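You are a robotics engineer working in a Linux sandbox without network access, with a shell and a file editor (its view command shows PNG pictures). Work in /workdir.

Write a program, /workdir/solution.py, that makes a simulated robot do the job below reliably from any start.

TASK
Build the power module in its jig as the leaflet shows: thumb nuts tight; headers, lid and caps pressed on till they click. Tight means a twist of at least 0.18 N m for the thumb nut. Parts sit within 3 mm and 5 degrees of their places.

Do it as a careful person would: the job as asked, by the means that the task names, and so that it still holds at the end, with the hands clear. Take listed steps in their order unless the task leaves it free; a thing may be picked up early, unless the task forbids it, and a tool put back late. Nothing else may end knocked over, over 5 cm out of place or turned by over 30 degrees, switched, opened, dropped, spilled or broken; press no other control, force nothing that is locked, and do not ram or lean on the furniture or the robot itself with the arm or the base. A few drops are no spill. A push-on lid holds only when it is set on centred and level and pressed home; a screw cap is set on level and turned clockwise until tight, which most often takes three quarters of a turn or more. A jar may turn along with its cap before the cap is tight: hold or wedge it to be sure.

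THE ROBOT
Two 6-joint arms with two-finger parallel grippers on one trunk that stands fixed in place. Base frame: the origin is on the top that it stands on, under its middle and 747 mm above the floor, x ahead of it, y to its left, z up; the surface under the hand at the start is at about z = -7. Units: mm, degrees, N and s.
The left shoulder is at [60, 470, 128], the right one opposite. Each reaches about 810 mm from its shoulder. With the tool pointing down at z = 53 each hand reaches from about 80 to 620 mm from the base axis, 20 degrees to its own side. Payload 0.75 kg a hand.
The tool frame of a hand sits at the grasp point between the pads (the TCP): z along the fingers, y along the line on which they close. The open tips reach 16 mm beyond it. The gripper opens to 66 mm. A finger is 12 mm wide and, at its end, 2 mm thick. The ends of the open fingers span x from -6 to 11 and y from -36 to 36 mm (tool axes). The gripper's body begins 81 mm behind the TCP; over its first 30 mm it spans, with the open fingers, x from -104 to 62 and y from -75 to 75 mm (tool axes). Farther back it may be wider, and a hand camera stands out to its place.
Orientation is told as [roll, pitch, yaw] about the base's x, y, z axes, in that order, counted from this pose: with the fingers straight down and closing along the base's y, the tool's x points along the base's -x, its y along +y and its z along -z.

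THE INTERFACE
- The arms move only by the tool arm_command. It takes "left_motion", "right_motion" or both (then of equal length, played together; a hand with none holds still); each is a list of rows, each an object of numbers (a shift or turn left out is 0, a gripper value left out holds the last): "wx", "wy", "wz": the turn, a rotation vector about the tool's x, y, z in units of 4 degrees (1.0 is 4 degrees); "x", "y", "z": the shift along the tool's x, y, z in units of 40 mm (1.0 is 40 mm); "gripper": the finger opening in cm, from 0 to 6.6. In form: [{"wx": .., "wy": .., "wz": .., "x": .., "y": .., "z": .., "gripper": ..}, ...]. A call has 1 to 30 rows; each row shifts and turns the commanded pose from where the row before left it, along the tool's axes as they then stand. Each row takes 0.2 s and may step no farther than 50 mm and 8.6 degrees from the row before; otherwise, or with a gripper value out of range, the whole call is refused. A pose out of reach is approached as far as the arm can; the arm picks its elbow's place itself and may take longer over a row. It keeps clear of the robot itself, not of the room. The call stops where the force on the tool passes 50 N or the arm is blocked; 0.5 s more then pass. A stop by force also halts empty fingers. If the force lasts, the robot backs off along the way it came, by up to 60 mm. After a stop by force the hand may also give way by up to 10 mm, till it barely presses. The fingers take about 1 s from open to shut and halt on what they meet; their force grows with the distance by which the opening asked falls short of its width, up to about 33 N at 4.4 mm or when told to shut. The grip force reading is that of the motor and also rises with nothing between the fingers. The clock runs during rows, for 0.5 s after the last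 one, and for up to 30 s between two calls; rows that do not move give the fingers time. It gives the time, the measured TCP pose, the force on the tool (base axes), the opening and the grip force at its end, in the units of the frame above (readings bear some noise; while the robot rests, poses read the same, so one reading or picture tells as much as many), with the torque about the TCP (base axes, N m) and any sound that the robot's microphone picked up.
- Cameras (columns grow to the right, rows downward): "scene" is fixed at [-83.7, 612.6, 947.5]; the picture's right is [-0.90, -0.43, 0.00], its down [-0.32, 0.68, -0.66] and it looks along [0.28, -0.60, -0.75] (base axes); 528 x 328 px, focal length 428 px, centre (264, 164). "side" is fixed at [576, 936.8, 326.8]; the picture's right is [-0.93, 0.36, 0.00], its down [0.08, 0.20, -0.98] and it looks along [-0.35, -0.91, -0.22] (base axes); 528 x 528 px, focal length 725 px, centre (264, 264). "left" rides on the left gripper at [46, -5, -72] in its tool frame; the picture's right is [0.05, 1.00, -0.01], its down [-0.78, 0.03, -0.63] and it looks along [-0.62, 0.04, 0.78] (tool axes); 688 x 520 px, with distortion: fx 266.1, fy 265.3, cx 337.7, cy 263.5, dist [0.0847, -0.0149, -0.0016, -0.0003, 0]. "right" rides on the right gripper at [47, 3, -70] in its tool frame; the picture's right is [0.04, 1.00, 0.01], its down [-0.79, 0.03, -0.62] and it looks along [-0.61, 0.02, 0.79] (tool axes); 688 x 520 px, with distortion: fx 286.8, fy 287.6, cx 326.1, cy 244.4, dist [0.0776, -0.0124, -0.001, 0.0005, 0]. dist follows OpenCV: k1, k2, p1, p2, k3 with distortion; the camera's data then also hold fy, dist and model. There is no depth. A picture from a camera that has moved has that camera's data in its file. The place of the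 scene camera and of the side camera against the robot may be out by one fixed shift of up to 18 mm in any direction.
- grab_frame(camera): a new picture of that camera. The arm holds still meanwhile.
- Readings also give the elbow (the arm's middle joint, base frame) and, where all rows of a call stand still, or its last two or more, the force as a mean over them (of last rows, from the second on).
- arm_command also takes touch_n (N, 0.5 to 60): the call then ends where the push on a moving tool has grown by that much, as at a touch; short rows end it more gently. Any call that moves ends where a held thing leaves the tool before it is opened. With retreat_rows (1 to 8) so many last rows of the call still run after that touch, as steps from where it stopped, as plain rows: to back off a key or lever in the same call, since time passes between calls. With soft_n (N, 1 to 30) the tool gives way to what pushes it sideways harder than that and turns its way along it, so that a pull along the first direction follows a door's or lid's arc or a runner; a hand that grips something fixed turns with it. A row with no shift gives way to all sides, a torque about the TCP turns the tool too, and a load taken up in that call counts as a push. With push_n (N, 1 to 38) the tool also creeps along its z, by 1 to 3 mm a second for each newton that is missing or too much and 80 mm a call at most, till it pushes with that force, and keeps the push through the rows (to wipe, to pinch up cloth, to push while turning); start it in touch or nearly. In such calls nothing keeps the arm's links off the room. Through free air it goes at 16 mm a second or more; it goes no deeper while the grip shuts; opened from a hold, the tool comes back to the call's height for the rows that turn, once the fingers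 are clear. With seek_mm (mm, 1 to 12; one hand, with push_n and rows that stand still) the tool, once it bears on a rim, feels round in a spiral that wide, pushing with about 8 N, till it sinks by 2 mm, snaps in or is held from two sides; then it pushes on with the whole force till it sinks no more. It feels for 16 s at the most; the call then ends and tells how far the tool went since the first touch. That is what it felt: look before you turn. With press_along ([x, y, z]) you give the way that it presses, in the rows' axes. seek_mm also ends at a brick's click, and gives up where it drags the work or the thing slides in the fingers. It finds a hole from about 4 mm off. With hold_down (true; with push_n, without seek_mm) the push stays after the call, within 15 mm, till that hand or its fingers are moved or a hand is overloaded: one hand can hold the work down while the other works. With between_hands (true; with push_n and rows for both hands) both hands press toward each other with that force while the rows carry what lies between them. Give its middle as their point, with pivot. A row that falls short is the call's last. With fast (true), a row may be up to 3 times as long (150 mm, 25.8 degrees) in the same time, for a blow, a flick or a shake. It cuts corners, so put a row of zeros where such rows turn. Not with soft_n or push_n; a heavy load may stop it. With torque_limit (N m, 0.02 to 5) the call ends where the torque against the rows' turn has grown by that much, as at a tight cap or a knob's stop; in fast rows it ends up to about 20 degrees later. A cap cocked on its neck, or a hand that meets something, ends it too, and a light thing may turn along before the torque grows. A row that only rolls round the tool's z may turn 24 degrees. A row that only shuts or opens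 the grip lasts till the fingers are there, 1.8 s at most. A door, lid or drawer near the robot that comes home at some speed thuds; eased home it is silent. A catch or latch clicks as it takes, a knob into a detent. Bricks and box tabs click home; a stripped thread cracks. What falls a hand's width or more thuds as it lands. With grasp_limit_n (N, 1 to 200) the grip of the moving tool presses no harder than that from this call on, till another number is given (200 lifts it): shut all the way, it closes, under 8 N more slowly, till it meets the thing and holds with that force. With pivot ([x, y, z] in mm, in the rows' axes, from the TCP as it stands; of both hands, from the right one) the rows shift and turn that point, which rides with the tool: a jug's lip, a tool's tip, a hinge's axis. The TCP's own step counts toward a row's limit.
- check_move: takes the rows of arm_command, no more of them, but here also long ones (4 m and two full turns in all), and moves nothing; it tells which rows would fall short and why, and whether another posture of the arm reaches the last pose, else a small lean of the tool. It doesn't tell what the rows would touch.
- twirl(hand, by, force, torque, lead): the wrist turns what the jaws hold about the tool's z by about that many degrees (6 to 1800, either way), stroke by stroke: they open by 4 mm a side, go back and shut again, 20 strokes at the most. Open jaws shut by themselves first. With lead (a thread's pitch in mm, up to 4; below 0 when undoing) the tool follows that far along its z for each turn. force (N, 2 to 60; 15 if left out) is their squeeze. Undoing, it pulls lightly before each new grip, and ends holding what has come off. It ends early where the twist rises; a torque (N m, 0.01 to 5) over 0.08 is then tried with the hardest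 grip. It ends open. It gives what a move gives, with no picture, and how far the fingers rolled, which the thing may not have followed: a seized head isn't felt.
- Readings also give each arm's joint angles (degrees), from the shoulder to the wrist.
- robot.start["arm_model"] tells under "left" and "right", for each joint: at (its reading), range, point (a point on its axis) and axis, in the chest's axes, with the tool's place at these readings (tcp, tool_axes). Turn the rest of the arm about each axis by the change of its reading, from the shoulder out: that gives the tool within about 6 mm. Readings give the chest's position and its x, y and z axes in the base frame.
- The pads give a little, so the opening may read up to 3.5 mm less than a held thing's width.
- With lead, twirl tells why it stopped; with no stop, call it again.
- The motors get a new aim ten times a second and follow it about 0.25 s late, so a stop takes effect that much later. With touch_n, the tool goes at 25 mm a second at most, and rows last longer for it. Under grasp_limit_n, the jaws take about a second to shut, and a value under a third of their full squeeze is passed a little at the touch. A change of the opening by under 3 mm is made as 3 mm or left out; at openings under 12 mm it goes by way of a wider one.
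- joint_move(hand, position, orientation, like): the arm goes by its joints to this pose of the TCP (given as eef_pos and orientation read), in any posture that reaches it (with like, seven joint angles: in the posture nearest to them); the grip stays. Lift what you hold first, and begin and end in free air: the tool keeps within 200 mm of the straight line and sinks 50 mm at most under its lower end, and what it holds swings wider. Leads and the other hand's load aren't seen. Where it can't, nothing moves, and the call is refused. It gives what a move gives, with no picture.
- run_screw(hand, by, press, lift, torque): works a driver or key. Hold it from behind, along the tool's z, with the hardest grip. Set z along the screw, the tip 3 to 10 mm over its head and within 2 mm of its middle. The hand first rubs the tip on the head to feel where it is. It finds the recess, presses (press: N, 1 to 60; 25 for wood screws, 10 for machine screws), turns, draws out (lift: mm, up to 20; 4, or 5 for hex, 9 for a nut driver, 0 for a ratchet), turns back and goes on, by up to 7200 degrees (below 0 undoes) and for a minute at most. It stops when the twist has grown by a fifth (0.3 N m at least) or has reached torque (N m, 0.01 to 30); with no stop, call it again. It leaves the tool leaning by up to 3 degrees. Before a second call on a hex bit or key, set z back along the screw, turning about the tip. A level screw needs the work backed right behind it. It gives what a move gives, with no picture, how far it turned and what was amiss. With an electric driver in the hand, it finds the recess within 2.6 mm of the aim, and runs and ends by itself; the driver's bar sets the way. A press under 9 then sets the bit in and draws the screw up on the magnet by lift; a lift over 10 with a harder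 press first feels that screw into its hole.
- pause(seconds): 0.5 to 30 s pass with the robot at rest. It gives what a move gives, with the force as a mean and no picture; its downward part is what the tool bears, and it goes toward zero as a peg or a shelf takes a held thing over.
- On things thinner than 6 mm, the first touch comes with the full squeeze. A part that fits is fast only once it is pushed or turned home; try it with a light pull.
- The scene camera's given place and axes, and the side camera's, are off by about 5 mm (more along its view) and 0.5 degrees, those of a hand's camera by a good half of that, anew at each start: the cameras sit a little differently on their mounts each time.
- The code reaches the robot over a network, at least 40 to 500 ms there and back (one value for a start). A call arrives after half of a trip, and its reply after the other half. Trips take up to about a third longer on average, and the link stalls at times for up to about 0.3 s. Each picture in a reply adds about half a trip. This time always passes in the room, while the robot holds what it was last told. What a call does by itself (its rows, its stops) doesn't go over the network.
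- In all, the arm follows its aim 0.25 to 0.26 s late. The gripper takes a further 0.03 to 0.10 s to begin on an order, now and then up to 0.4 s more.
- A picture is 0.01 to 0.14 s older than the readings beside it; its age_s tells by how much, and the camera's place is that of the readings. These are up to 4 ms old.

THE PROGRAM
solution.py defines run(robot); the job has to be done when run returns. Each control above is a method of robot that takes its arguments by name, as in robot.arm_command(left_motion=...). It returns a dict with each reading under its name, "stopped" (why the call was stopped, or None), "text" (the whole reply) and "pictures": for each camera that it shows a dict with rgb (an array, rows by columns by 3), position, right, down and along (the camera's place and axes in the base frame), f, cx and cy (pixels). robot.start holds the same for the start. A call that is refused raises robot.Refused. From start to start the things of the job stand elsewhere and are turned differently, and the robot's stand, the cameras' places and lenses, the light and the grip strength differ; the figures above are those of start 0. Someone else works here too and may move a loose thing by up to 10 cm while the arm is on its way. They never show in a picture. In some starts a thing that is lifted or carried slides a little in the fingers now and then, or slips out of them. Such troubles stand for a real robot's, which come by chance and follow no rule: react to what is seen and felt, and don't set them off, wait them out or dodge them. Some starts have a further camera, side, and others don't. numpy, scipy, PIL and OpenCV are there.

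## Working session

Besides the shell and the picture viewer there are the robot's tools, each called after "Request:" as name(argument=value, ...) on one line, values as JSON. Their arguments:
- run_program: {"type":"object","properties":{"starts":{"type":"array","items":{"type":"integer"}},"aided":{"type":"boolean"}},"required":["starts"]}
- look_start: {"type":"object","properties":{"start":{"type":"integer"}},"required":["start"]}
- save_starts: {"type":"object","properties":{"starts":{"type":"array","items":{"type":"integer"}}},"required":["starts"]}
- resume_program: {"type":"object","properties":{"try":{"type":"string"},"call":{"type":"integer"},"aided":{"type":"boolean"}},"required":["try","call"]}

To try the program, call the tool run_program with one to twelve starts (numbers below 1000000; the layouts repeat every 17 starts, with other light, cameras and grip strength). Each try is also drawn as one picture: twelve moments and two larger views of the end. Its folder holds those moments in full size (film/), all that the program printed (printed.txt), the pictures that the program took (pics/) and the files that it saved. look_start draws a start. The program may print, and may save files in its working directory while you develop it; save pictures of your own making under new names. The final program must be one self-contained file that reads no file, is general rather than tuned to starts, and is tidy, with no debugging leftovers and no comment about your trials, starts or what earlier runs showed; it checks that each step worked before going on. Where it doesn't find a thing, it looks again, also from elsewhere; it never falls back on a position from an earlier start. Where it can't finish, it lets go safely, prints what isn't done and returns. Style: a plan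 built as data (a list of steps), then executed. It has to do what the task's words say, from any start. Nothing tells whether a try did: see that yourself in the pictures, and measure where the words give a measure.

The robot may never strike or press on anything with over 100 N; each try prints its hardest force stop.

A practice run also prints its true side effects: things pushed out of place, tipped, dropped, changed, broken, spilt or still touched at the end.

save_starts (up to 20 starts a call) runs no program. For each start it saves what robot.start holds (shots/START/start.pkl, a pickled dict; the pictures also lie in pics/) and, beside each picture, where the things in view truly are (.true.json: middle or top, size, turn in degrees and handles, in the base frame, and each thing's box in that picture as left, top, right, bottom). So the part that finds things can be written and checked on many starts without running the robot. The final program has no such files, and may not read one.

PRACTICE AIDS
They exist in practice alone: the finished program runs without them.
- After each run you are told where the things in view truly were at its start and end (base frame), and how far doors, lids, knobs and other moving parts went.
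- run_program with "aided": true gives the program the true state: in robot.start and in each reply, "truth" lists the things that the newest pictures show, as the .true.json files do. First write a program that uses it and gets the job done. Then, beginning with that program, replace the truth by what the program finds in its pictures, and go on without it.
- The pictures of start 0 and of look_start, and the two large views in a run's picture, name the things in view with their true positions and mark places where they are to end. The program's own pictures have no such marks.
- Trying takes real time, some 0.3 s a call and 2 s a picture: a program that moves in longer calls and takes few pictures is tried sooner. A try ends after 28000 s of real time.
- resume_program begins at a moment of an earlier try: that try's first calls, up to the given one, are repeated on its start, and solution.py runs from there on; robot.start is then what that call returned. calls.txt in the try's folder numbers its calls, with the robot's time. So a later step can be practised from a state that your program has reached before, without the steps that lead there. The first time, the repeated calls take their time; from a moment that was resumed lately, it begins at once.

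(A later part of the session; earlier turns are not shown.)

View /workdir/v/scenes0.png

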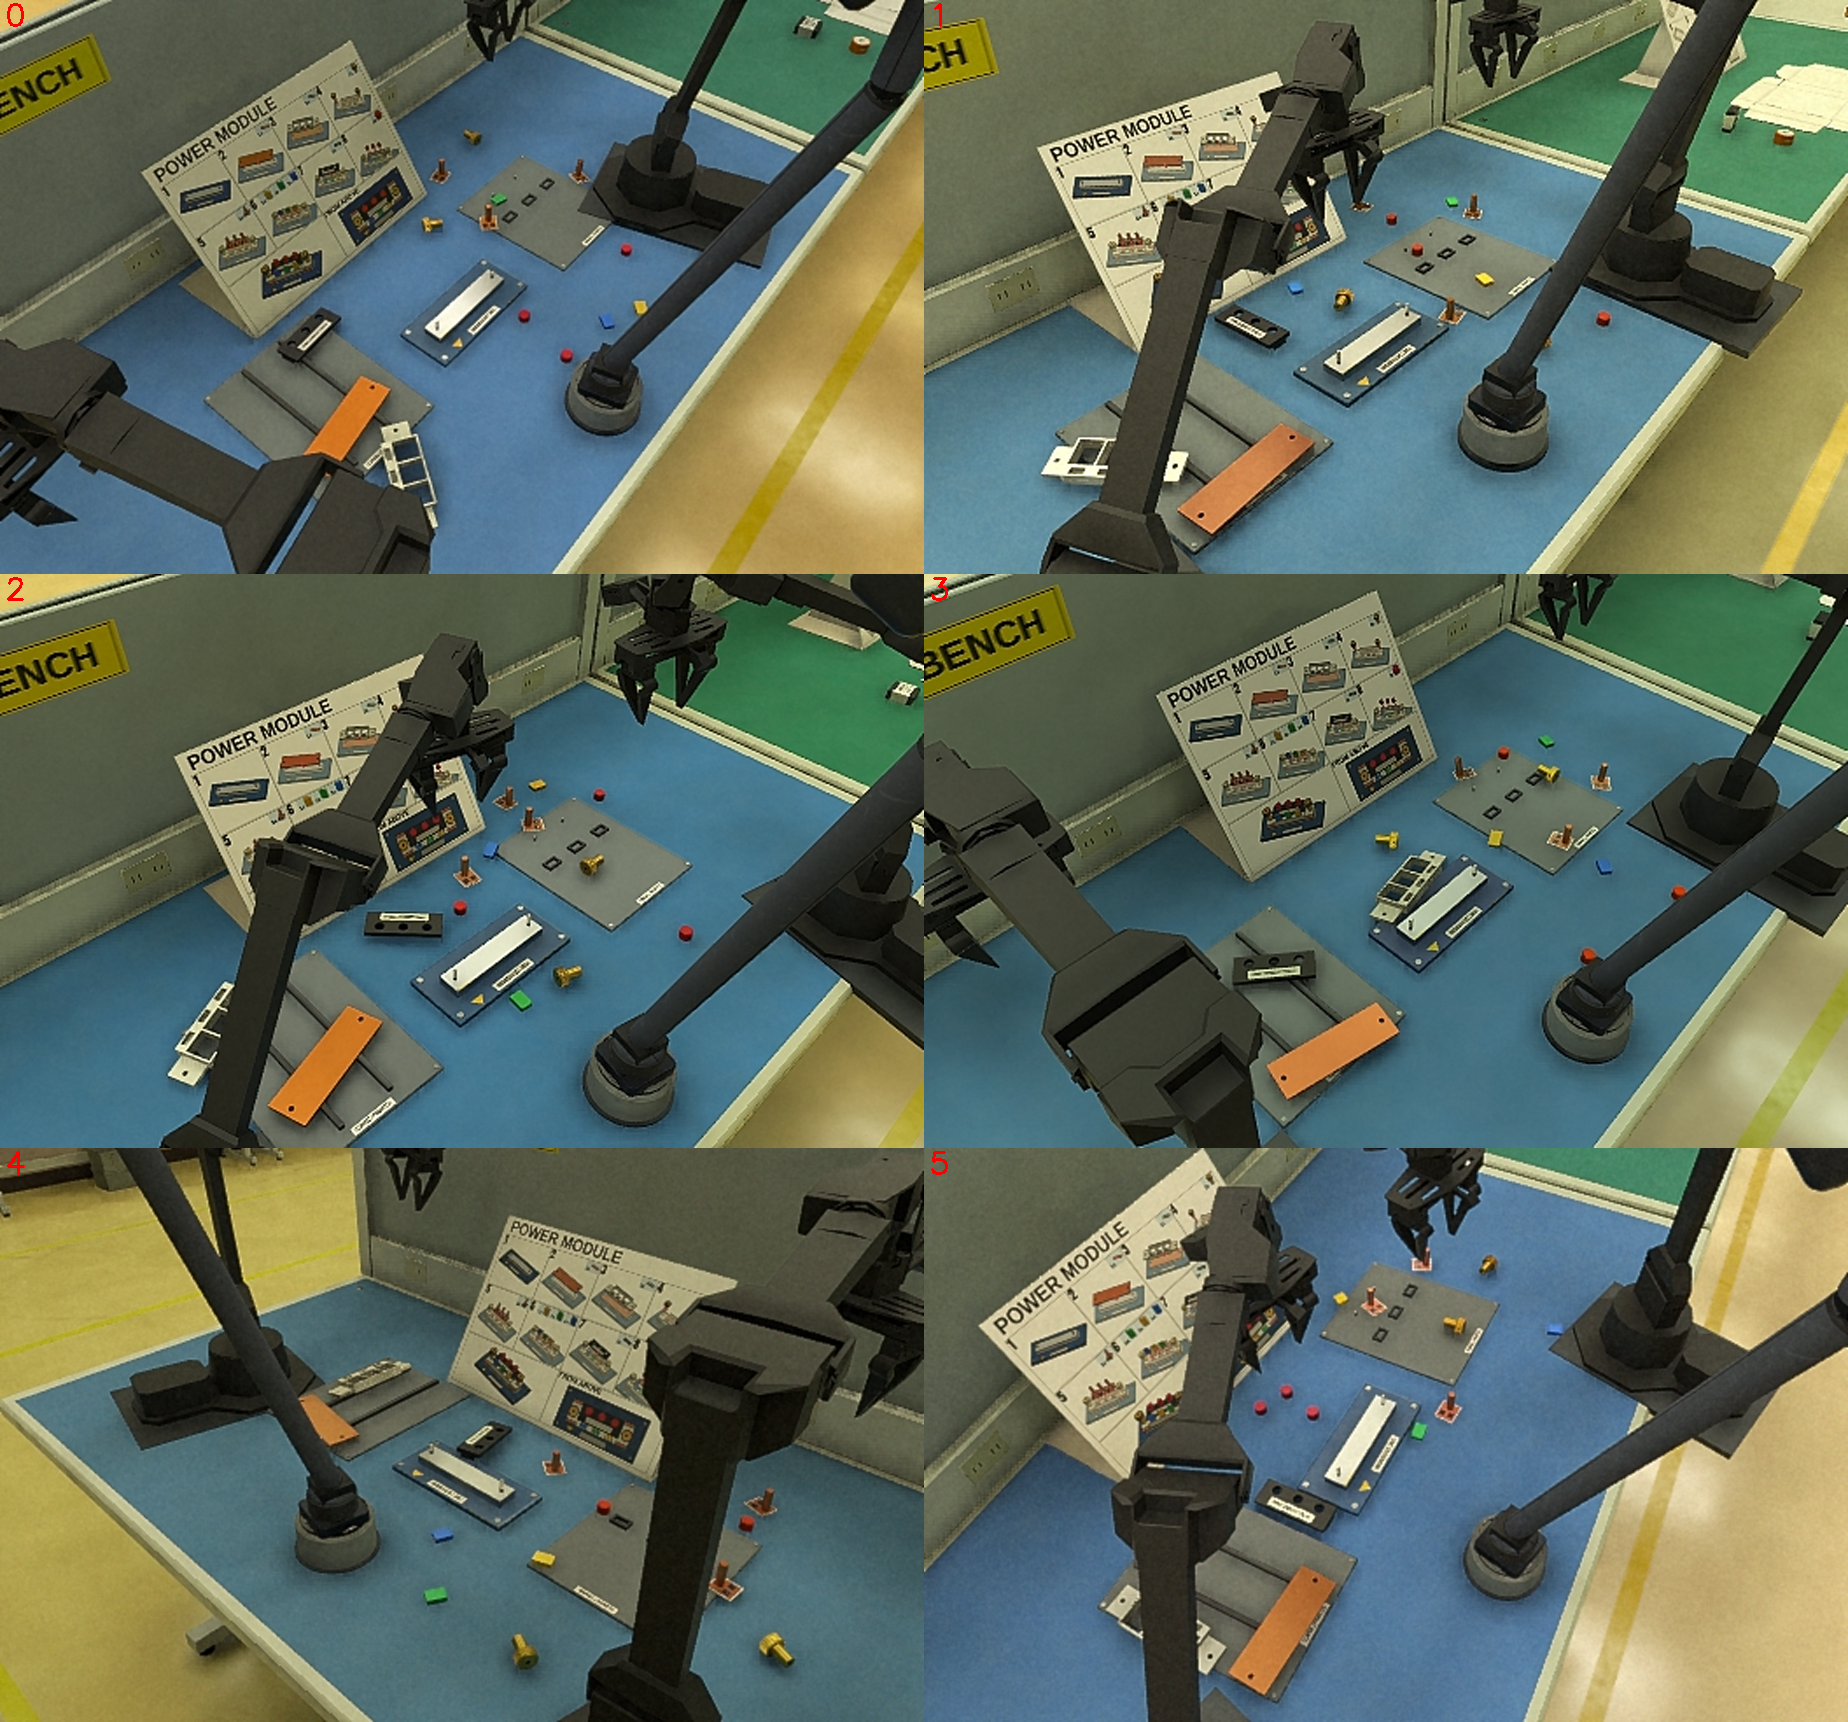

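View /workdir/v/scenes1.png

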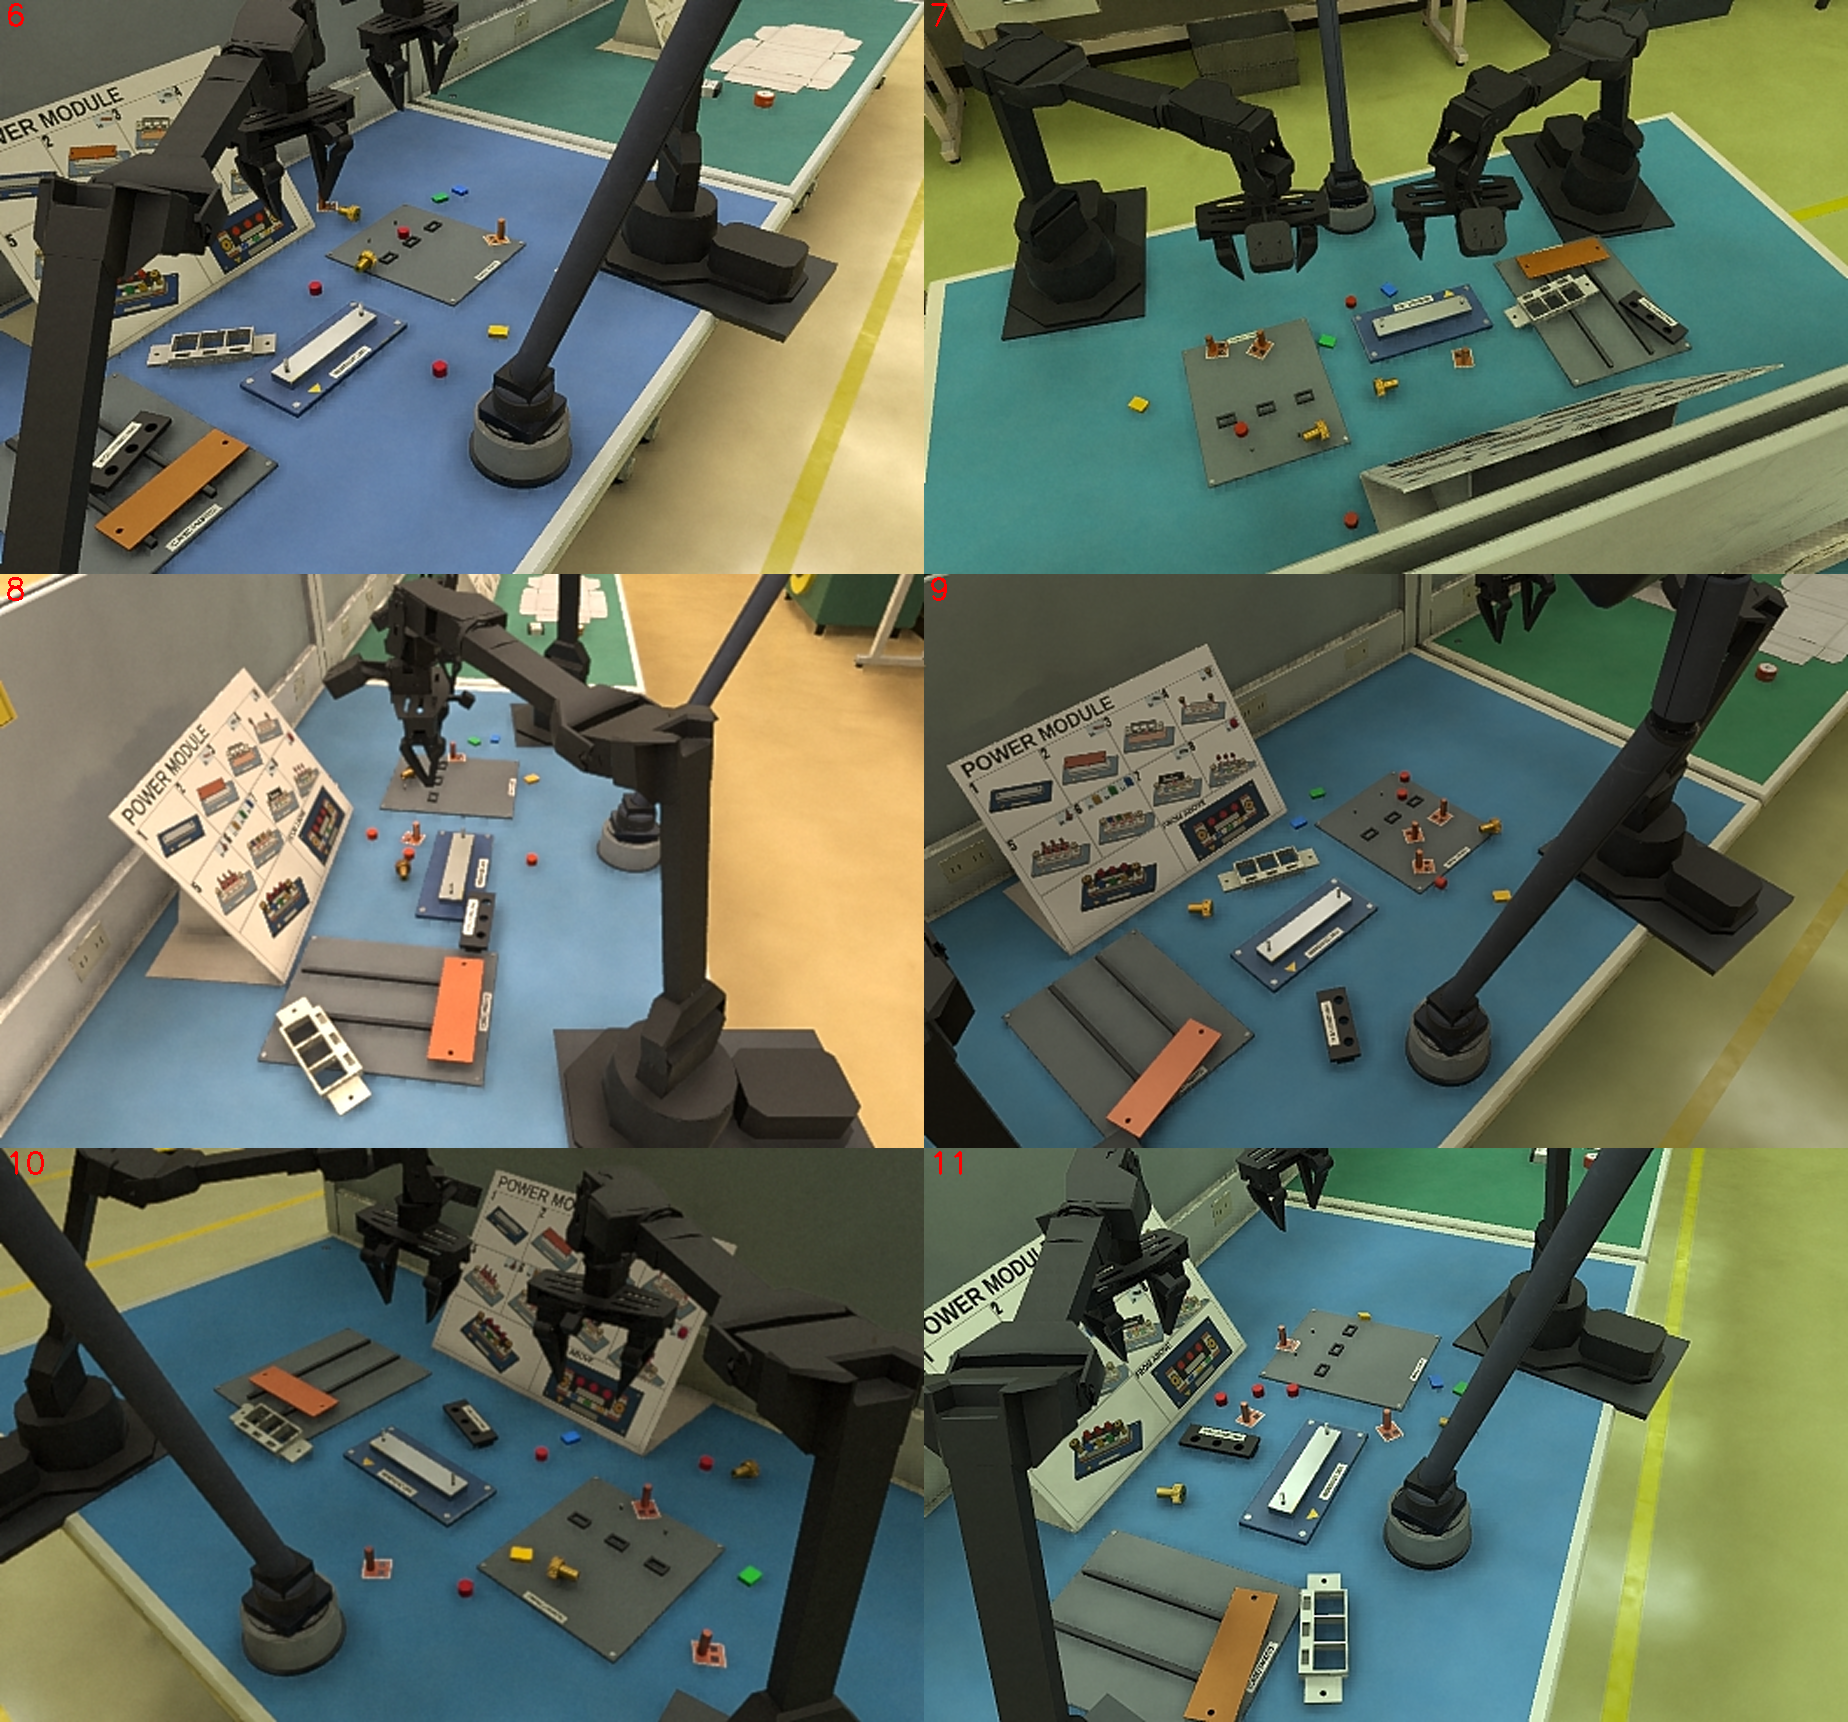

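View /workdir/v/scenes2.png

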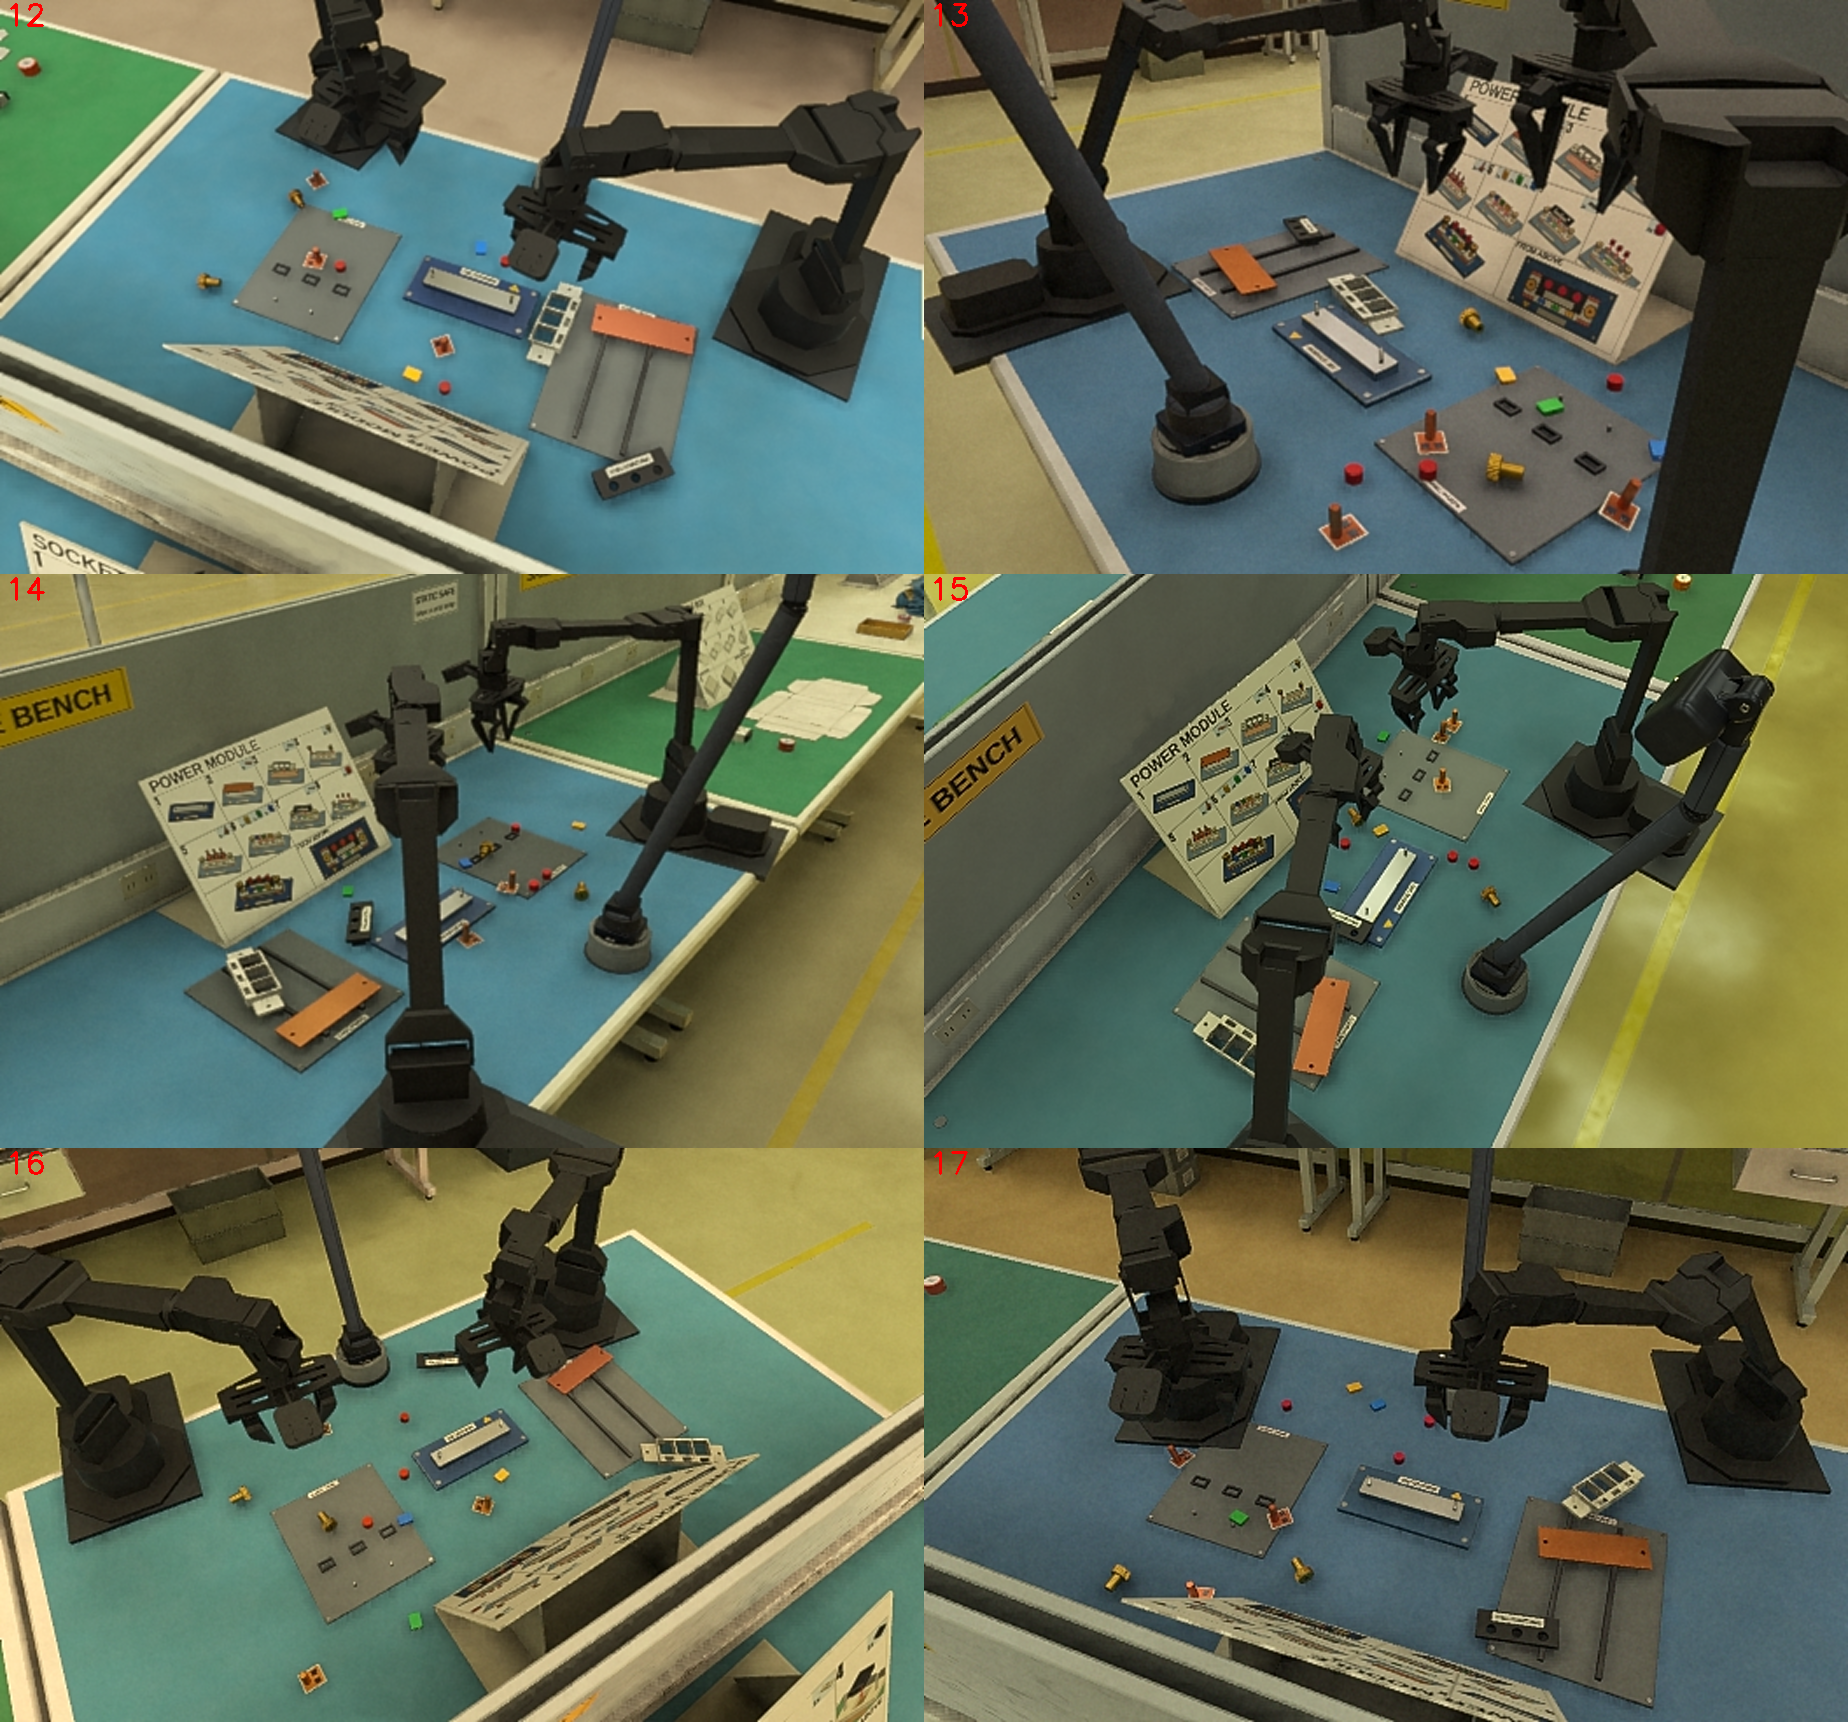

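```bash
cd /workdir; cat > tr.py <<'E'
import json,glob
def truth(i):
    out=[]
    for f in sorted(glob.glob(f'shots/{i}/pics/*.true.json')):
        for t in json.load(open(f))['things']:
            if not any(o['name']==t['name'] and o.get('centre')==t.get('centre') for o in out): out.append(t)
    return out
E
python3 -c "
from tr import *
import pickle
ab={'copper base plate':'P','module housing':'H','chip substrate':'S','thumb nut':'N','blue signal header':'b','green signal header':'g','yellow signal header':'y','module lid':'L','terminal cap':'C','leaflet':'F'}
sz=set()
for i in range(20):
    s=pickle.load(open(f'shots/{i}/start.pkl','rb'))
    T=sorted(truth(i),key=lambda t:ab.get(t['name'],t['name']))
    print(i,s['arm_model']['left']['point'][1],len(T),' '.join('%s(%d,%d,%d|%d,%d)'%(ab.get(t['name'],t['name']),*t['centre'],t['yaw'],t['tilt']) for t in T))
    for t in T: sz.add((t['name'],tuple(t['size'])))
print(sorted(sz))
"
```

```text
0 [60.0, 470.0, 0.0] 15 C(59,-305,-1|-160,0) C(163,-97,-1|-75,0) C(75,-53,-1|-23,0) F(573,-106,125|-102,0) H(199,226,7|133,5) L(448,82,4|-96,5) N(427,-471,5|-18,90) N(386,-217,5|-141,90) P(313,196,8|-92,0) S(437,-349,10|180,0) S(300,-266,16|-151,0) S(194,-455,13|-128,10) b(40,-145,-4|38,90) g(306,-328,2|152,90) y(0,-193,-4|30,90)
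1 [60.0, 470.0, 0.0] 15 C(465,-309,0|158,0) C(354,-251,6|-26,0) C(31,-296,0|52,0) F(567,5,125|-88,0) H(294,347,8|-144,7) L(391,71,0|-174,0) N(339,-60,6|117,90) N(68,-174,6|81,90) P(166,255,8|-83,0) S(378,-434,11|-148,0) S(204,-156,11|16,0) S(546,-314,11|-78,0) b(427,-44,-4|68,90) g(431,-440,-4|52,90) y(220,-257,2|-107,90)
2 [60.0, 470.0, 0.0] 15 C(358,24,5|-130,0) C(149,-230,5|113,0) C(475,-330,5|106,0) F(551,116,130|-78,0) H(325,399,16|126,7) L(367,114,5|57,0) N(326,-198,17|-81,90) N(169,-34,11|-98,90) P(204,302,13|-59,0) S(414,-22,16|-87,0) S(547,-179,16|105,0) S(465,-180,22|-23,0) b(444,-84,6|31,69) g(170,42,1|96,90) y(557,-254,1|0,90)
3 [60.0, 470.0, 0.0] 14 C(417,-354,8|72,0) C(28,-281,2|-152,0) C(58,-89,2|160,0) H(320,-9,10|-77,11) L(341,230,10|-129,1) N(409,-53,8|37,90) N(325,-360,14|2,90) P(196,255,11|-101,0) S(254,-418,13|-142,0) S(437,-267,18|-34,13) S(217,-249,19|105,0) b(137,-251,-1|52,90) g(389,-445,-1|-108,90) y(292,-177,4|22,69)
4 [60.0, 470.0, 0.0] 15 C(465,-267,6|157,0) C(326,-142,12|-61,0) C(468,-209,6|134,0) F(482,98,132|-79,0) H(229,348,19|-170,13) L(287,81,11|-154,5) N(85,-280,12|73,90) N(313,-432,12|-101,90) P(102,271,15|-87,0) S(339,-22,16|151,0) S(517,-250,16|173,0) S(346,-332,22|9,0) b(120,-63,3|-102,90) g(54,-152,3|-108,90) y(196,-177,8|-148,90)
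5 [60.0, 470.0, 0.0] 15 C(365,-8,5|79,0) C(433,38,5|34,0) C(426,-11,5|50,0) F(588,68,131|-79,0) H(266,357,12|10,0) L(269,125,5|-165,0) N(311,-292,17|18,90) N(357,-449,11|97,90) P(153,259,14|-79,0) S(446,-242,22|-97,0) S(213,-151,16|-168,0) S(456,-385,16|132,0) b(182,-405,2|121,90) g(221,-90,2|21,90) y(500,-218,7|67,104)
6 [60.0, 470.0, 0.0] 15 C(148,-45,0|-67,0) C(394,-73,0|-25,0) C(392,-255,5|12,0) F(598,23,126|-84,0) H(398,97,0|-133,0) L(316,267,7|110,0) N(505,-250,5|12,90) N(373,-148,11|105,90) P(235,263,9|-84,0) S(273,-333,16|147,0) S(142,-331,10|158,0) S(561,-256,10|-43,0) b(422,-432,-3|-96,90) g(431,-389,-3|-18,90) y(138,-150,-3|-61,90)
7 [60.0, 470.0, 0.0] 15 C(573,-105,2|162,0) C(217,-35,2|-64,0) C(415,-229,7|-178,0) F(585,136,128|-84,0) H(296,280,14|-79,7) L(363,424,8|-156,0) N(446,-130,13|-76,90) N(390,-17,7|94,90) P(209,337,11|-85,0) S(362,110,12|-98,0) S(278,-189,18|52,0) S(265,-253,18|174,0) b(203,31,-1|118,90) g(285,-87,-1|149,90) y(336,-370,-1|142,90)
8 [60.0, 470.0, 0.0] 14 C(370,15,6|51,0) C(437,-41,6|153,0) C(167,30,6|-145,0) F(594,76,131|-95,0) H(448,405,15|-53,7) L(258,183,14|82,2) N(384,-226,18|46,90) N(374,68,12|98,90) P(287,339,15|-96,0) S(367,-36,17|70,0) S(292,-307,23|-90,0) S(536,-197,17|9,0) g(255,-382,3|-138,90) y(145,-227,3|119,90)
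9 [60.0, 470.0, 0.0] 14 C(213,-190,0|-76,88) C(411,-284,4|-22,0) C(445,-320,4|-21,0) H(416,-7,-1|-107,0) L(116,88,-1|153,0) N(407,121,4|49,90) N(248,-332,10|72,90) P(191,296,7|-69,0) S(329,-297,15|-171,0) S(260,-196,15|-36,0) S(325,-232,15|62,0) b(477,-108,-5|-3,90) g(519,-179,-5|163,90) y(136,-244,-5|-32,90)
10 [60.0, 470.0, 0.0] 15 C(153,-117,3|177,0) C(414,-63,3|132,0) C(525,-255,3|-15,0) F(623,15,129|-100,0) H(233,277,9|-98,11) L(415,58,4|61,0) N(230,-200,15|-86,90) N(531,-304,9|150,90) P(321,318,13|-96,0) S(391,-228,19|-50,0) S(122,-13,14|34,0) S(228,-373,14|26,0) b(473,-76,0|-118,90) g(358,-372,0|-105,90) y(231,-142,6|25,90)
11 [60.0, 470.0, 0.0] 15 C(354,-94,1|21,0) C(311,-124,1|46,0) C(387,-49,1|13,0) F(500,50,127|-79,0) H(21,187,5|126,4) L(324,22,2|18,0) N(69,-183,7|17,90) N(308,131,7|29,90) P(84,260,10|-68,0) S(328,-45,12|4,0) S(141,-131,12|-119,0) S(389,-210,18|-76,0) b(141,-262,-2|44,90) g(100,-268,-2|-5,90) y(330,-343,3|-133,73)
12 [60.0, 470.0, 0.0] 15 C(476,39,0|23,0) C(213,-1,0|-13,0) C(379,-240,6|22,0) F(611,1,126|-81,0) H(280,131,5|-173,8) L(449,340,4|-40,3) N(522,-412,6|114,90) N(297,-405,6|62,90) P(220,260,9|-75,0) S(233,-414,12|-22,0) S(413,-6,12|-39,0) S(389,-290,17|21,0) b(208,-55,-3|-61,90) g(282,-317,3|-138,90) y(482,-18,-3|-174,90)
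13 [60.0, 470.0, 0.0] 15 C(162,-159,8|176,0) C(440,-181,2|-119,0) C(106,-110,2|5,0) F(572,56,128|-90,0) H(332,164,6|-102,2) L(402,419,7|71,4) N(404,19,8|-108,90) N(217,-213,14|-57,90) P(247,354,11|-101,0) S(198,-124,19|-35,0) S(271,-315,17|-72,15) S(54,-162,13|85,0) b(370,-287,5|-47,90) g(340,-166,5|73,90) y(347,-92,5|152,90)
14 [60.0, 470.0, 0.0] 15 C(331,-276,12|99,0) C(200,-96,12|-95,0) C(196,-143,12|149,0) F(633,103,132|-95,0) H(448,369,21|151,0) L(407,155,8|-56,6) N(335,-153,18|105,90) N(118,-125,12|-66,90) P(308,360,15|-98,0) S(225,93,17|-23,0) S(242,-73,23|103,0) S(530,-246,17|-60,0) b(351,-104,9|-125,90) g(490,83,3|33,90) y(228,-365,3|92,90)
15 [60.0, 470.0, 0.0] 15 C(161,-181,7|-67,0) C(377,-74,7|-105,0) C(201,-171,7|-16,0) F(549,-23,132|-88,0) H(254,337,13|5,0) L(271,71,12|9,5) N(93,-135,13|155,90) N(399,-134,13|-19,90) P(176,232,15|-64,0) S(397,-458,18|-171,0) S(316,-303,24|-141,0) S(395,-414,21|-165,12) b(336,15,3|-68,90) g(491,-341,3|13,90) y(344,-141,3|159,90)
16 [60.0, 470.0, 0.0] 15 C(165,23,-2|90,0) C(352,-122,3|135,0) C(285,-28,-2|99,0) F(599,138,124|-83,0) H(470,452,2|64,4) L(56,153,-2|69,0) N(322,-183,9|-166,90) N(204,-304,3|-79,90) P(211,394,7|-74,0) S(403,71,8|-45,0) S(550,-283,8|-173,0) S(119,-129,8|173,0) b(372,-63,0|179,90) g(539,-116,-5|79,90) y(364,130,-5|20,90)
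17 [60.0, 470.0, 0.0] 15 C(59,-305,-1|-160,0) C(163,-97,-1|-75,0) C(75,-53,-1|-23,0) F(573,-106,125|-102,0) H(199,226,7|132,5) L(448,82,4|-96,5) N(427,-471,5|-18,90) N(386,-217,5|-141,90) P(313,196,8|-92,0) S(437,-349,10|180,0) S(300,-266,16|-151,0) S(195,-455,13|-126,10) b(40,-145,-4|38,90) g(306,-328,2|152,90) y(0,-193,-4|30,90)
18 [60.0, 470.0, 0.0] 15 C(465,-309,0|158,0) C(354,-251,6|-26,0) C(31,-296,0|52,0) F(567,5,125|-88,0) H(294,347,8|-144,7) L(391,71,0|-174,0) N(339,-60,6|117,90) N(68,-174,6|81,90) P(166,255,8|-83,0) S(377,-435,11|-149,0) S(204,-160,14|20,11) S(546,-315,11|-78,0) b(427,-44,-4|68,90) g(430,-440,-4|52,90) y(220,-257,2|-107,90)
19 [60.0, 470.0, 0.0] 15 C(358,24,5|-130,0) C(149,-230,5|113,0) C(475,-330,5|106,0) F(551,116,130|-78,0) H(325,399,16|126,7) L(367,114,5|57,0) N(326,-198,17|-81,90) N(169,-34,11|-98,90) P(204,302,13|-59,0) S(414,-22,16|-87,0) S(547,-179,16|105,0) S(465,-180,22|-23,0) b(444,-84,6|31,69) g(170,42,1|96,90) y(557,-254,1|0,90)
[('blue signal header', (17.0, 7.0, 24.0)), ('blue signal header', (17.0, 8.0, 24.0)), ('blue signal header', (17.0, 8.0, 25.0)), ('blue signal header', (18.0, 8.0, 25.0)), ('blue signal header', (18.0, 8.0, 26.0)), ('chip substrate', (29.0, 32.0, 34.0)), ('chip substrate', (29.0, 33.0, 34.0)), ('chip substrate', (29.0, 33.0, 35.0)), ('chip substrate', (30.0, 34.0, 36.0)), ('chip substrate', (31.0, 34.0, 36.0)), ('chip substrate', (31.0, 35.0, 36.0)), ('chip substrate', (31.0, 35.0, 37.0)), ('copper base plate', (152.0, 50.0, 4.0)), ('copper base plate', (153.0, 50.0, 4.0)), ('copper base plate', (154.0, 51.0, 4.0)), ('copper base plate', (155.0, 51.0, 4.0)), ('copper base plate', (156.0, 51.0, 4.0)), ('copper base plate', (159.0, 53.0, 4.0)), ('copper base plate', (161.0, 53.0, 4.0)), ('copper base plate',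 (162.0, 53.0, 4.0)), ('copper base plate', (163.0, 54.0, 4.0)), ('green signal header', (17.0, 7.0, 24.0)), ('green signal header', (17.0, 8.0, 24.0)), ('green signal header', (17.0, 8.0, 25.0)), ('green signal header', (18.0, 8.0, 25.0)), ('green signal header', (18.0, 8.0, 26.0)), ('leaflet', (420.0, 193.0, 265.0)), ('module housing', (152.0, 50.0, 15.0)), ('module housing', (153.0, 50.0, 15.0)), ('module housing', (154.0, 51.0, 15.0)), ('module housing', (155.0, 51.0, 15.0)), ('module housing', (156.0, 51.0, 15.0)), ('module housing', (159.0, 53.0, 16.0)), ('module housing', (161.0, 53.0, 16.0)), ('module housing', (162.0, 53.0, 16.0)), ('module housing', (163.0, 54.0, 16.0)), ('module lid', (104.0, 38.0, 14.0)), ('module lid', (104.0, 39.0, 14.0)), ('module lid', (105.0, 39.0, 14.0)), ('module lid', (106.0, 39.0, 14.0)), ('module lid', (107.0, 39.0, 14.0)), ('module lid', (109.0, 40.0, 15.0)), ('module lid', (110.0, 41.0, 15.0)), ('module lid', (111.0, 41.0, 15.0)), ('module lid', (112.0, 41.0, 15.0)), ('terminal cap', (18.0, 18.0, 13.0)), ('terminal cap', (18.0, 18.0, 14.0)), ('terminal cap', (19.0, 19.0, 14.0)), ('thumb nut', (25.0, 25.0, 32.0)), ('thumb nut', (25.0, 25.0, 33.0)), ('thumb nut', (26.0, 26.0, 34.0)), ('thumb nut', (26.0, 26.0, 35.0)), ('yellow signal header', (17.0, 7.0, 24.0)), ('yellow signal header', (17.0, 8.0, 24.0)), ('yellow signal header', (17.0, 8.0, 25.0)), ('yellow signal header', (18.0, 8.0, 25.0)), ('yellow signal header', (18.0, 8.0, 26.0))]
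```

```bash
cd /workdir; cat > solution.py <<'E'
import numpy as np, pickle, time, os, sys
from scipy.spatial.transform import Rotation as Rot
R0=np.diag([-1.,1,-1])
def rpy(r,p,y): return Rot.from_euler('xyz',[r,p,y],degrees=True).as_matrix()@R0
LOG=[]
def run(robot):
    print(os.getcwd(), os.listdir('.'), sys.version, os.cpu_count())
    last=robot.start
    cmd={h:(np.array(last[h+'_eef_pos']),rpy(*last[h+'_orientation'])) for h in ('left','right')}
    def go(h,p,R,g=None,hold=2):
        nonlocal last
        p=np.array(p,float); p0,Ra=cmd[h]
        rv=Rot.from_matrix(Ra.T@R).as_rotvec(degrees=True)
        n=int(max(np.ceil(np.linalg.norm(p-p0)/30),np.ceil(np.linalg.norm(rv)/7),1))
        rows=[];Rc=Ra
        for i in range(n):
            d=Rc.T@(p-p0)/n/40; w=rv/n/4
            rows.append(dict(x=d[0],y=d[1],z=d[2],wx=w[0],wy=w[1],wz=w[2]))
            if g is not None: rows[-1]['gripper']=g/10
            Rc=Rc@Rot.from_rotvec(rv/n,degrees=True).as_matrix()
        rows+=[dict(x=0)]*hold
        t=time.time()
        last=robot.arm_command(**{h+'_motion':rows})
        cmd[h]=(p,R)
        Rm=rpy(*last[h+'_orientation'])
        print(h,p,'err',(np.array(last[h+'_eef_pos'])-p).round(1),Rot.from_matrix(Rm@R.T).as_rotvec(degrees=True).round(1),last[h+'_wrist_force'],last['stopped'],last['clock'],round(time.time()-t,2),list(last['pictures']))
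        LOG.append(last)
    def pic(c):
        t=time.time()
        r=robot.grab_frame(camera=c); LOG.append(r); print('pic',round(time.time()-t,2))
        return r
    go('right',[300,-300,270],rpy(0,0,0))
    print(last['text']); print(last.keys())
    r=pic('right'); print(r['text']); print(r.keys()); print(r.get('truth'))
    go('right',[300,-300,270],rpy(0,0,0))
    go('right',[300,-300,270],rpy(0,0,0))
    go('right',[380,-70,200],rpy(0,-25,-12));pic('right')
    go('right',[420,-190,110],rpy(0,-25,-12));pic('right')
    go('right',[460,-190,180],rpy(0,-25,-12));pic('right')
    go('right',[490,-30,180],rpy(0,-25,-12));pic('right')
    go('right',[450,0,110],rpy(0,-25,-12));pic('right')
    go('right',[300,-100,150],rpy(0,0,-12));pic('right')
    go('right',[260,-80,60],rpy(0,0,-12));pic('right');pic('side')
    go('right',[280,-80,60],rpy(0,25,-12));pic('right')
    go('right',[300,-266,70],rpy(0,0,0));pic('right')
    go('right',[340,-340,60],rpy(0,0,0));pic('right')
    go('right',[386,-217,50],rpy(0,0,0));pic('right')
    go('right',[300,-300,270],rpy(0,30,30));pic('right')
    go('left',[330,200,250],rpy(0,20,-30));pic('left')
    go('left',[313,196,70],rpy(0,0,0));pic('left')
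    go('left',[199,226,60],rpy(0,0,43));pic('left')
    go('left',[199,226,60],rpy(0,25,43));pic('left')
    go('left',[199,226,60],rpy(0,0,-47));pic('left')
    go('left',[199,226,60],rpy(0,0,-137));pic('left')
    go('left',[400,82,90],rpy(0,0,-90));pic('left')
    go('left',[420,82,60],rpy(0,-15,-6));pic('left');pic('side')
    pickle.dump(LOG,open('log.pkl','wb'))
E
```

```text
(no output)
```

Request:
run_program(starts=[0], aided=true)

```text
start 0: the program ran to its end; ended at 61 s after 46 calls; force stops 0; side effects: none; picture: runs/002_start0/film.png
truly, at the start (base frame, mm): copper base plate middle [313.0, 196.0, 8.0], turned -92.0 degrees; module housing middle [199.0, 226.0, 7.0], turned 133.0 degrees; chip substrate middle [437.0, -349.0, 10.0], turned 180.0 degrees; chip substrate middle [300.0, -266.0, 16.0], turned -151.0 degrees; chip substrate middle [194.0, -455.0, 13.0], turned -128.0 degrees; thumb nut middle [427.0, -471.0, 5.0], turned -18.0 degrees; thumb nut middle [386.0, -217.0, 5.0], turned -141.0 degrees; blue signal header middle [40.0, -145.0, -4.0], turned 38.0 degrees; green signal header middle [306.0, -328.0, 2.0], turned 152.0 degrees; yellow signal header middle [0.0, -193.0, -4.0], turned 30.0 degrees; module lid middle [448.0, 82.0, 4.0], turned -96.0 degrees; terminal cap middle [59.0, -305.0, -1.0], turned -160.0 degrees; terminal cap middle [163.0, -97.0, -1.0], turned -75.0 degrees; terminal cap middle [75.0, -53.0, -1.0], turned -23.0 degrees; leaflet middle [573.0, -106.0, 125.0], turned -102.0 degrees
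truly, at the end (base frame, mm): copper base plate middle [313.0, 196.0, 8.0], turned -92.0 degrees; module housing middle [199.0, 226.0, 7.0], turned 133.0 degrees; chip substrate middle [437.0, -349.0, 10.0], turned 180.0 degrees; chip substrate middle [300.0, -266.0, 16.0], turned -151.0 degrees; chip substrate middle [194.0, -455.0, 13.0], turned -128.0 degrees; thumb nut middle [427.0, -471.0, 5.0], turned -18.0 degrees; thumb nut middle [386.0, -217.0, 5.0], turned -141.0 degrees; blue signal header middle [40.0, -145.0, -4.0], turned 38.0 degrees; green signal header middle [306.0, -328.0, 2.0], turned 152.0 degrees; yellow signal header middle [0.0, -193.0, -4.0], turned 30.0 degrees; module lid middle [448.0, 82.0, 4.0], turned -96.0 degrees; terminal cap middle [59.0, -305.0, -1.0], turned -160.0 degrees; terminal cap middle [163.0, -97.0, -1.0], turned -75.0 degrees; terminal cap middle [75.0, -53.0, -1.0], turned -23.0 degrees; leaflet middle [573.0, -106.0, 125.0], turned -102.0 degrees
, {'name': 'leaflet', 'centre': [573.0, -106.0, 125.0], 'size': [420.0, 193.0, 265.0], 'yaw': -102.0, 'tilt': 0, 'foot_top_z': [-7.0, 258.0]}]
right [ 300. -300.  270.] err [ 1.5 -0.6 -0.1] [-0.1  0.1  0.3] [5.6, 2.6, 4.2] None 3.4 0.58 []
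right [ 300. -300.  270.] err [ 1.5 -0.6 -0.1] [-0.1  0.1  0.3] [5.4, 2.2, 4.2] None 4.7 0.55 []
right [380. -70. 200.] err [ 0.2 -0.8 -4.1] [-0.8  0.2  0.1] [-5.8, -12.5, -4.3] None 7.6 1.27 []
pic 0.7
right [ 420. -190.  110.] err [ 0.   1.6 -5.4] [-0.6  0.4 -0.2] [7.4, 7.8, -1.2] None 10.2 1.07 []
pic 0.6
right [ 460. -190.  180.] err [-2.6  1.3 -2. ] [-0.4  0.2  0.1] [-7.3, -7.3, -3.2] None 12.1 0.78 []
pic 0.61
right [490. -30. 180.] err [ -2.8 -18.6  -0.7] [-0.1 -0.1 -0.4] [-3.7, -4.7, -1.1] None 14.4 1.03 []
pic 0.68
right [450.   0. 110.] err [ -3.1 -21.3 -20.7] [-2.3  1.2  0.2] [-0.7, -2.4, -3.6] None 16.4 0.77 []
pic 0.6
right [ 300. -100.  150.] err [ -2.4 -13.7  -8. ] [-1.2 -0.4  0.2] [5.5, 9.6, 0.2] None 19.2 1.19 []
pic 0.69
right [260. -80.  60.] err [  0.3 -18.3  -0.2] [-0.3 -0.9  0.3] [1.8, 2.2, 2.8] None 21.4 0.88 []
pic 0.67
pic 0.47
right [280. -80.  60.] err [ -4.3 -20.7  -2.8] [-0.8 -0.4  0. ] [-7.7, -7.2, -0.2] None 23.8 0.91 []
pic 0.62
right [ 300. -266.   70.] err [ -2.1 -16.8  -3.5] [-0.3 -0.1  0.1] [5.7, 4.6, 0.0] None 26.6 1.15 []
pic 0.7
right [ 340. -340.   60.] err [ -1.8 -16.    2.8] [ 0.2 -0.8  0.2] [0.9, 2.1, 3.7] None 28.6 0.89 []
pic 0.66
right [ 386. -217.   50.] err [ -4.7 -21.9   0.1] [-0.3 -0.   0.2] [-7.1, -5.4, -0.3] None 30.9 1.14 []
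pic 0.65
right [ 300. -300.  270.] err [ -3.2 -18.   -7.1] [-0.6  0.8  0.1] [-2.1, 0.6, -4.8] None 34.1 1.39 []
pic 0.73
left [330. 200. 250.] err [-1.   1.5 -2.1] [ 0.7 -0.3  0.1] [-7.8, 8.4, -6.5] None 37.5 1.49 []
pic 0.64
left [313. 196.  70.] err [ 4.6  1.5 -0.3] [ 0.6 -0.1  0.1] [3.6, -3.3, 1.2] None 40.3 1.04 []
pic 0.7
left [199. 226.  60.] err [ 4.6  3.3 -3.1] [ 0.8 -0.6  0. ] [4.4, -3.7, -0.7] None 43.1 1.1 []
pic 0.79
left [199. 226.  60.] err [ 2.9 -0.5  1. ] [ 0.4 -1.  -0.2] [-0.9, -1.7, 2.9] None 45.4 1.02 []
pic 0.73
left [199. 226.  60.] err [ 4.2  1.9 -2.7] [ 0.8 -0.3  0.7] [4.2, -5.8, -1.3] None 49.5 1.98 []
pic 0.66
left [199. 226.  60.] err [ 3.8  2.2 -2.7] [ 0.8 -0.6  0.5] [2.3, -3.5, -0.8] None 53.5 1.8 []
pic 0.79
left [400.  82.  90.] err [-2.   1.4 -5.5] [ 1.  -0.1 -0.7] [-8.1, 10.8, -0.7] None 56.7 1.37 []
pic 0.66
left [420.  82.  60.] err [ 3.1  2.8 -6.5] [1.2 0.3 0. ] [1.4, 0.5, 0.0] None 60.7 1.89 []
pic 0.76
pic 0.55
```

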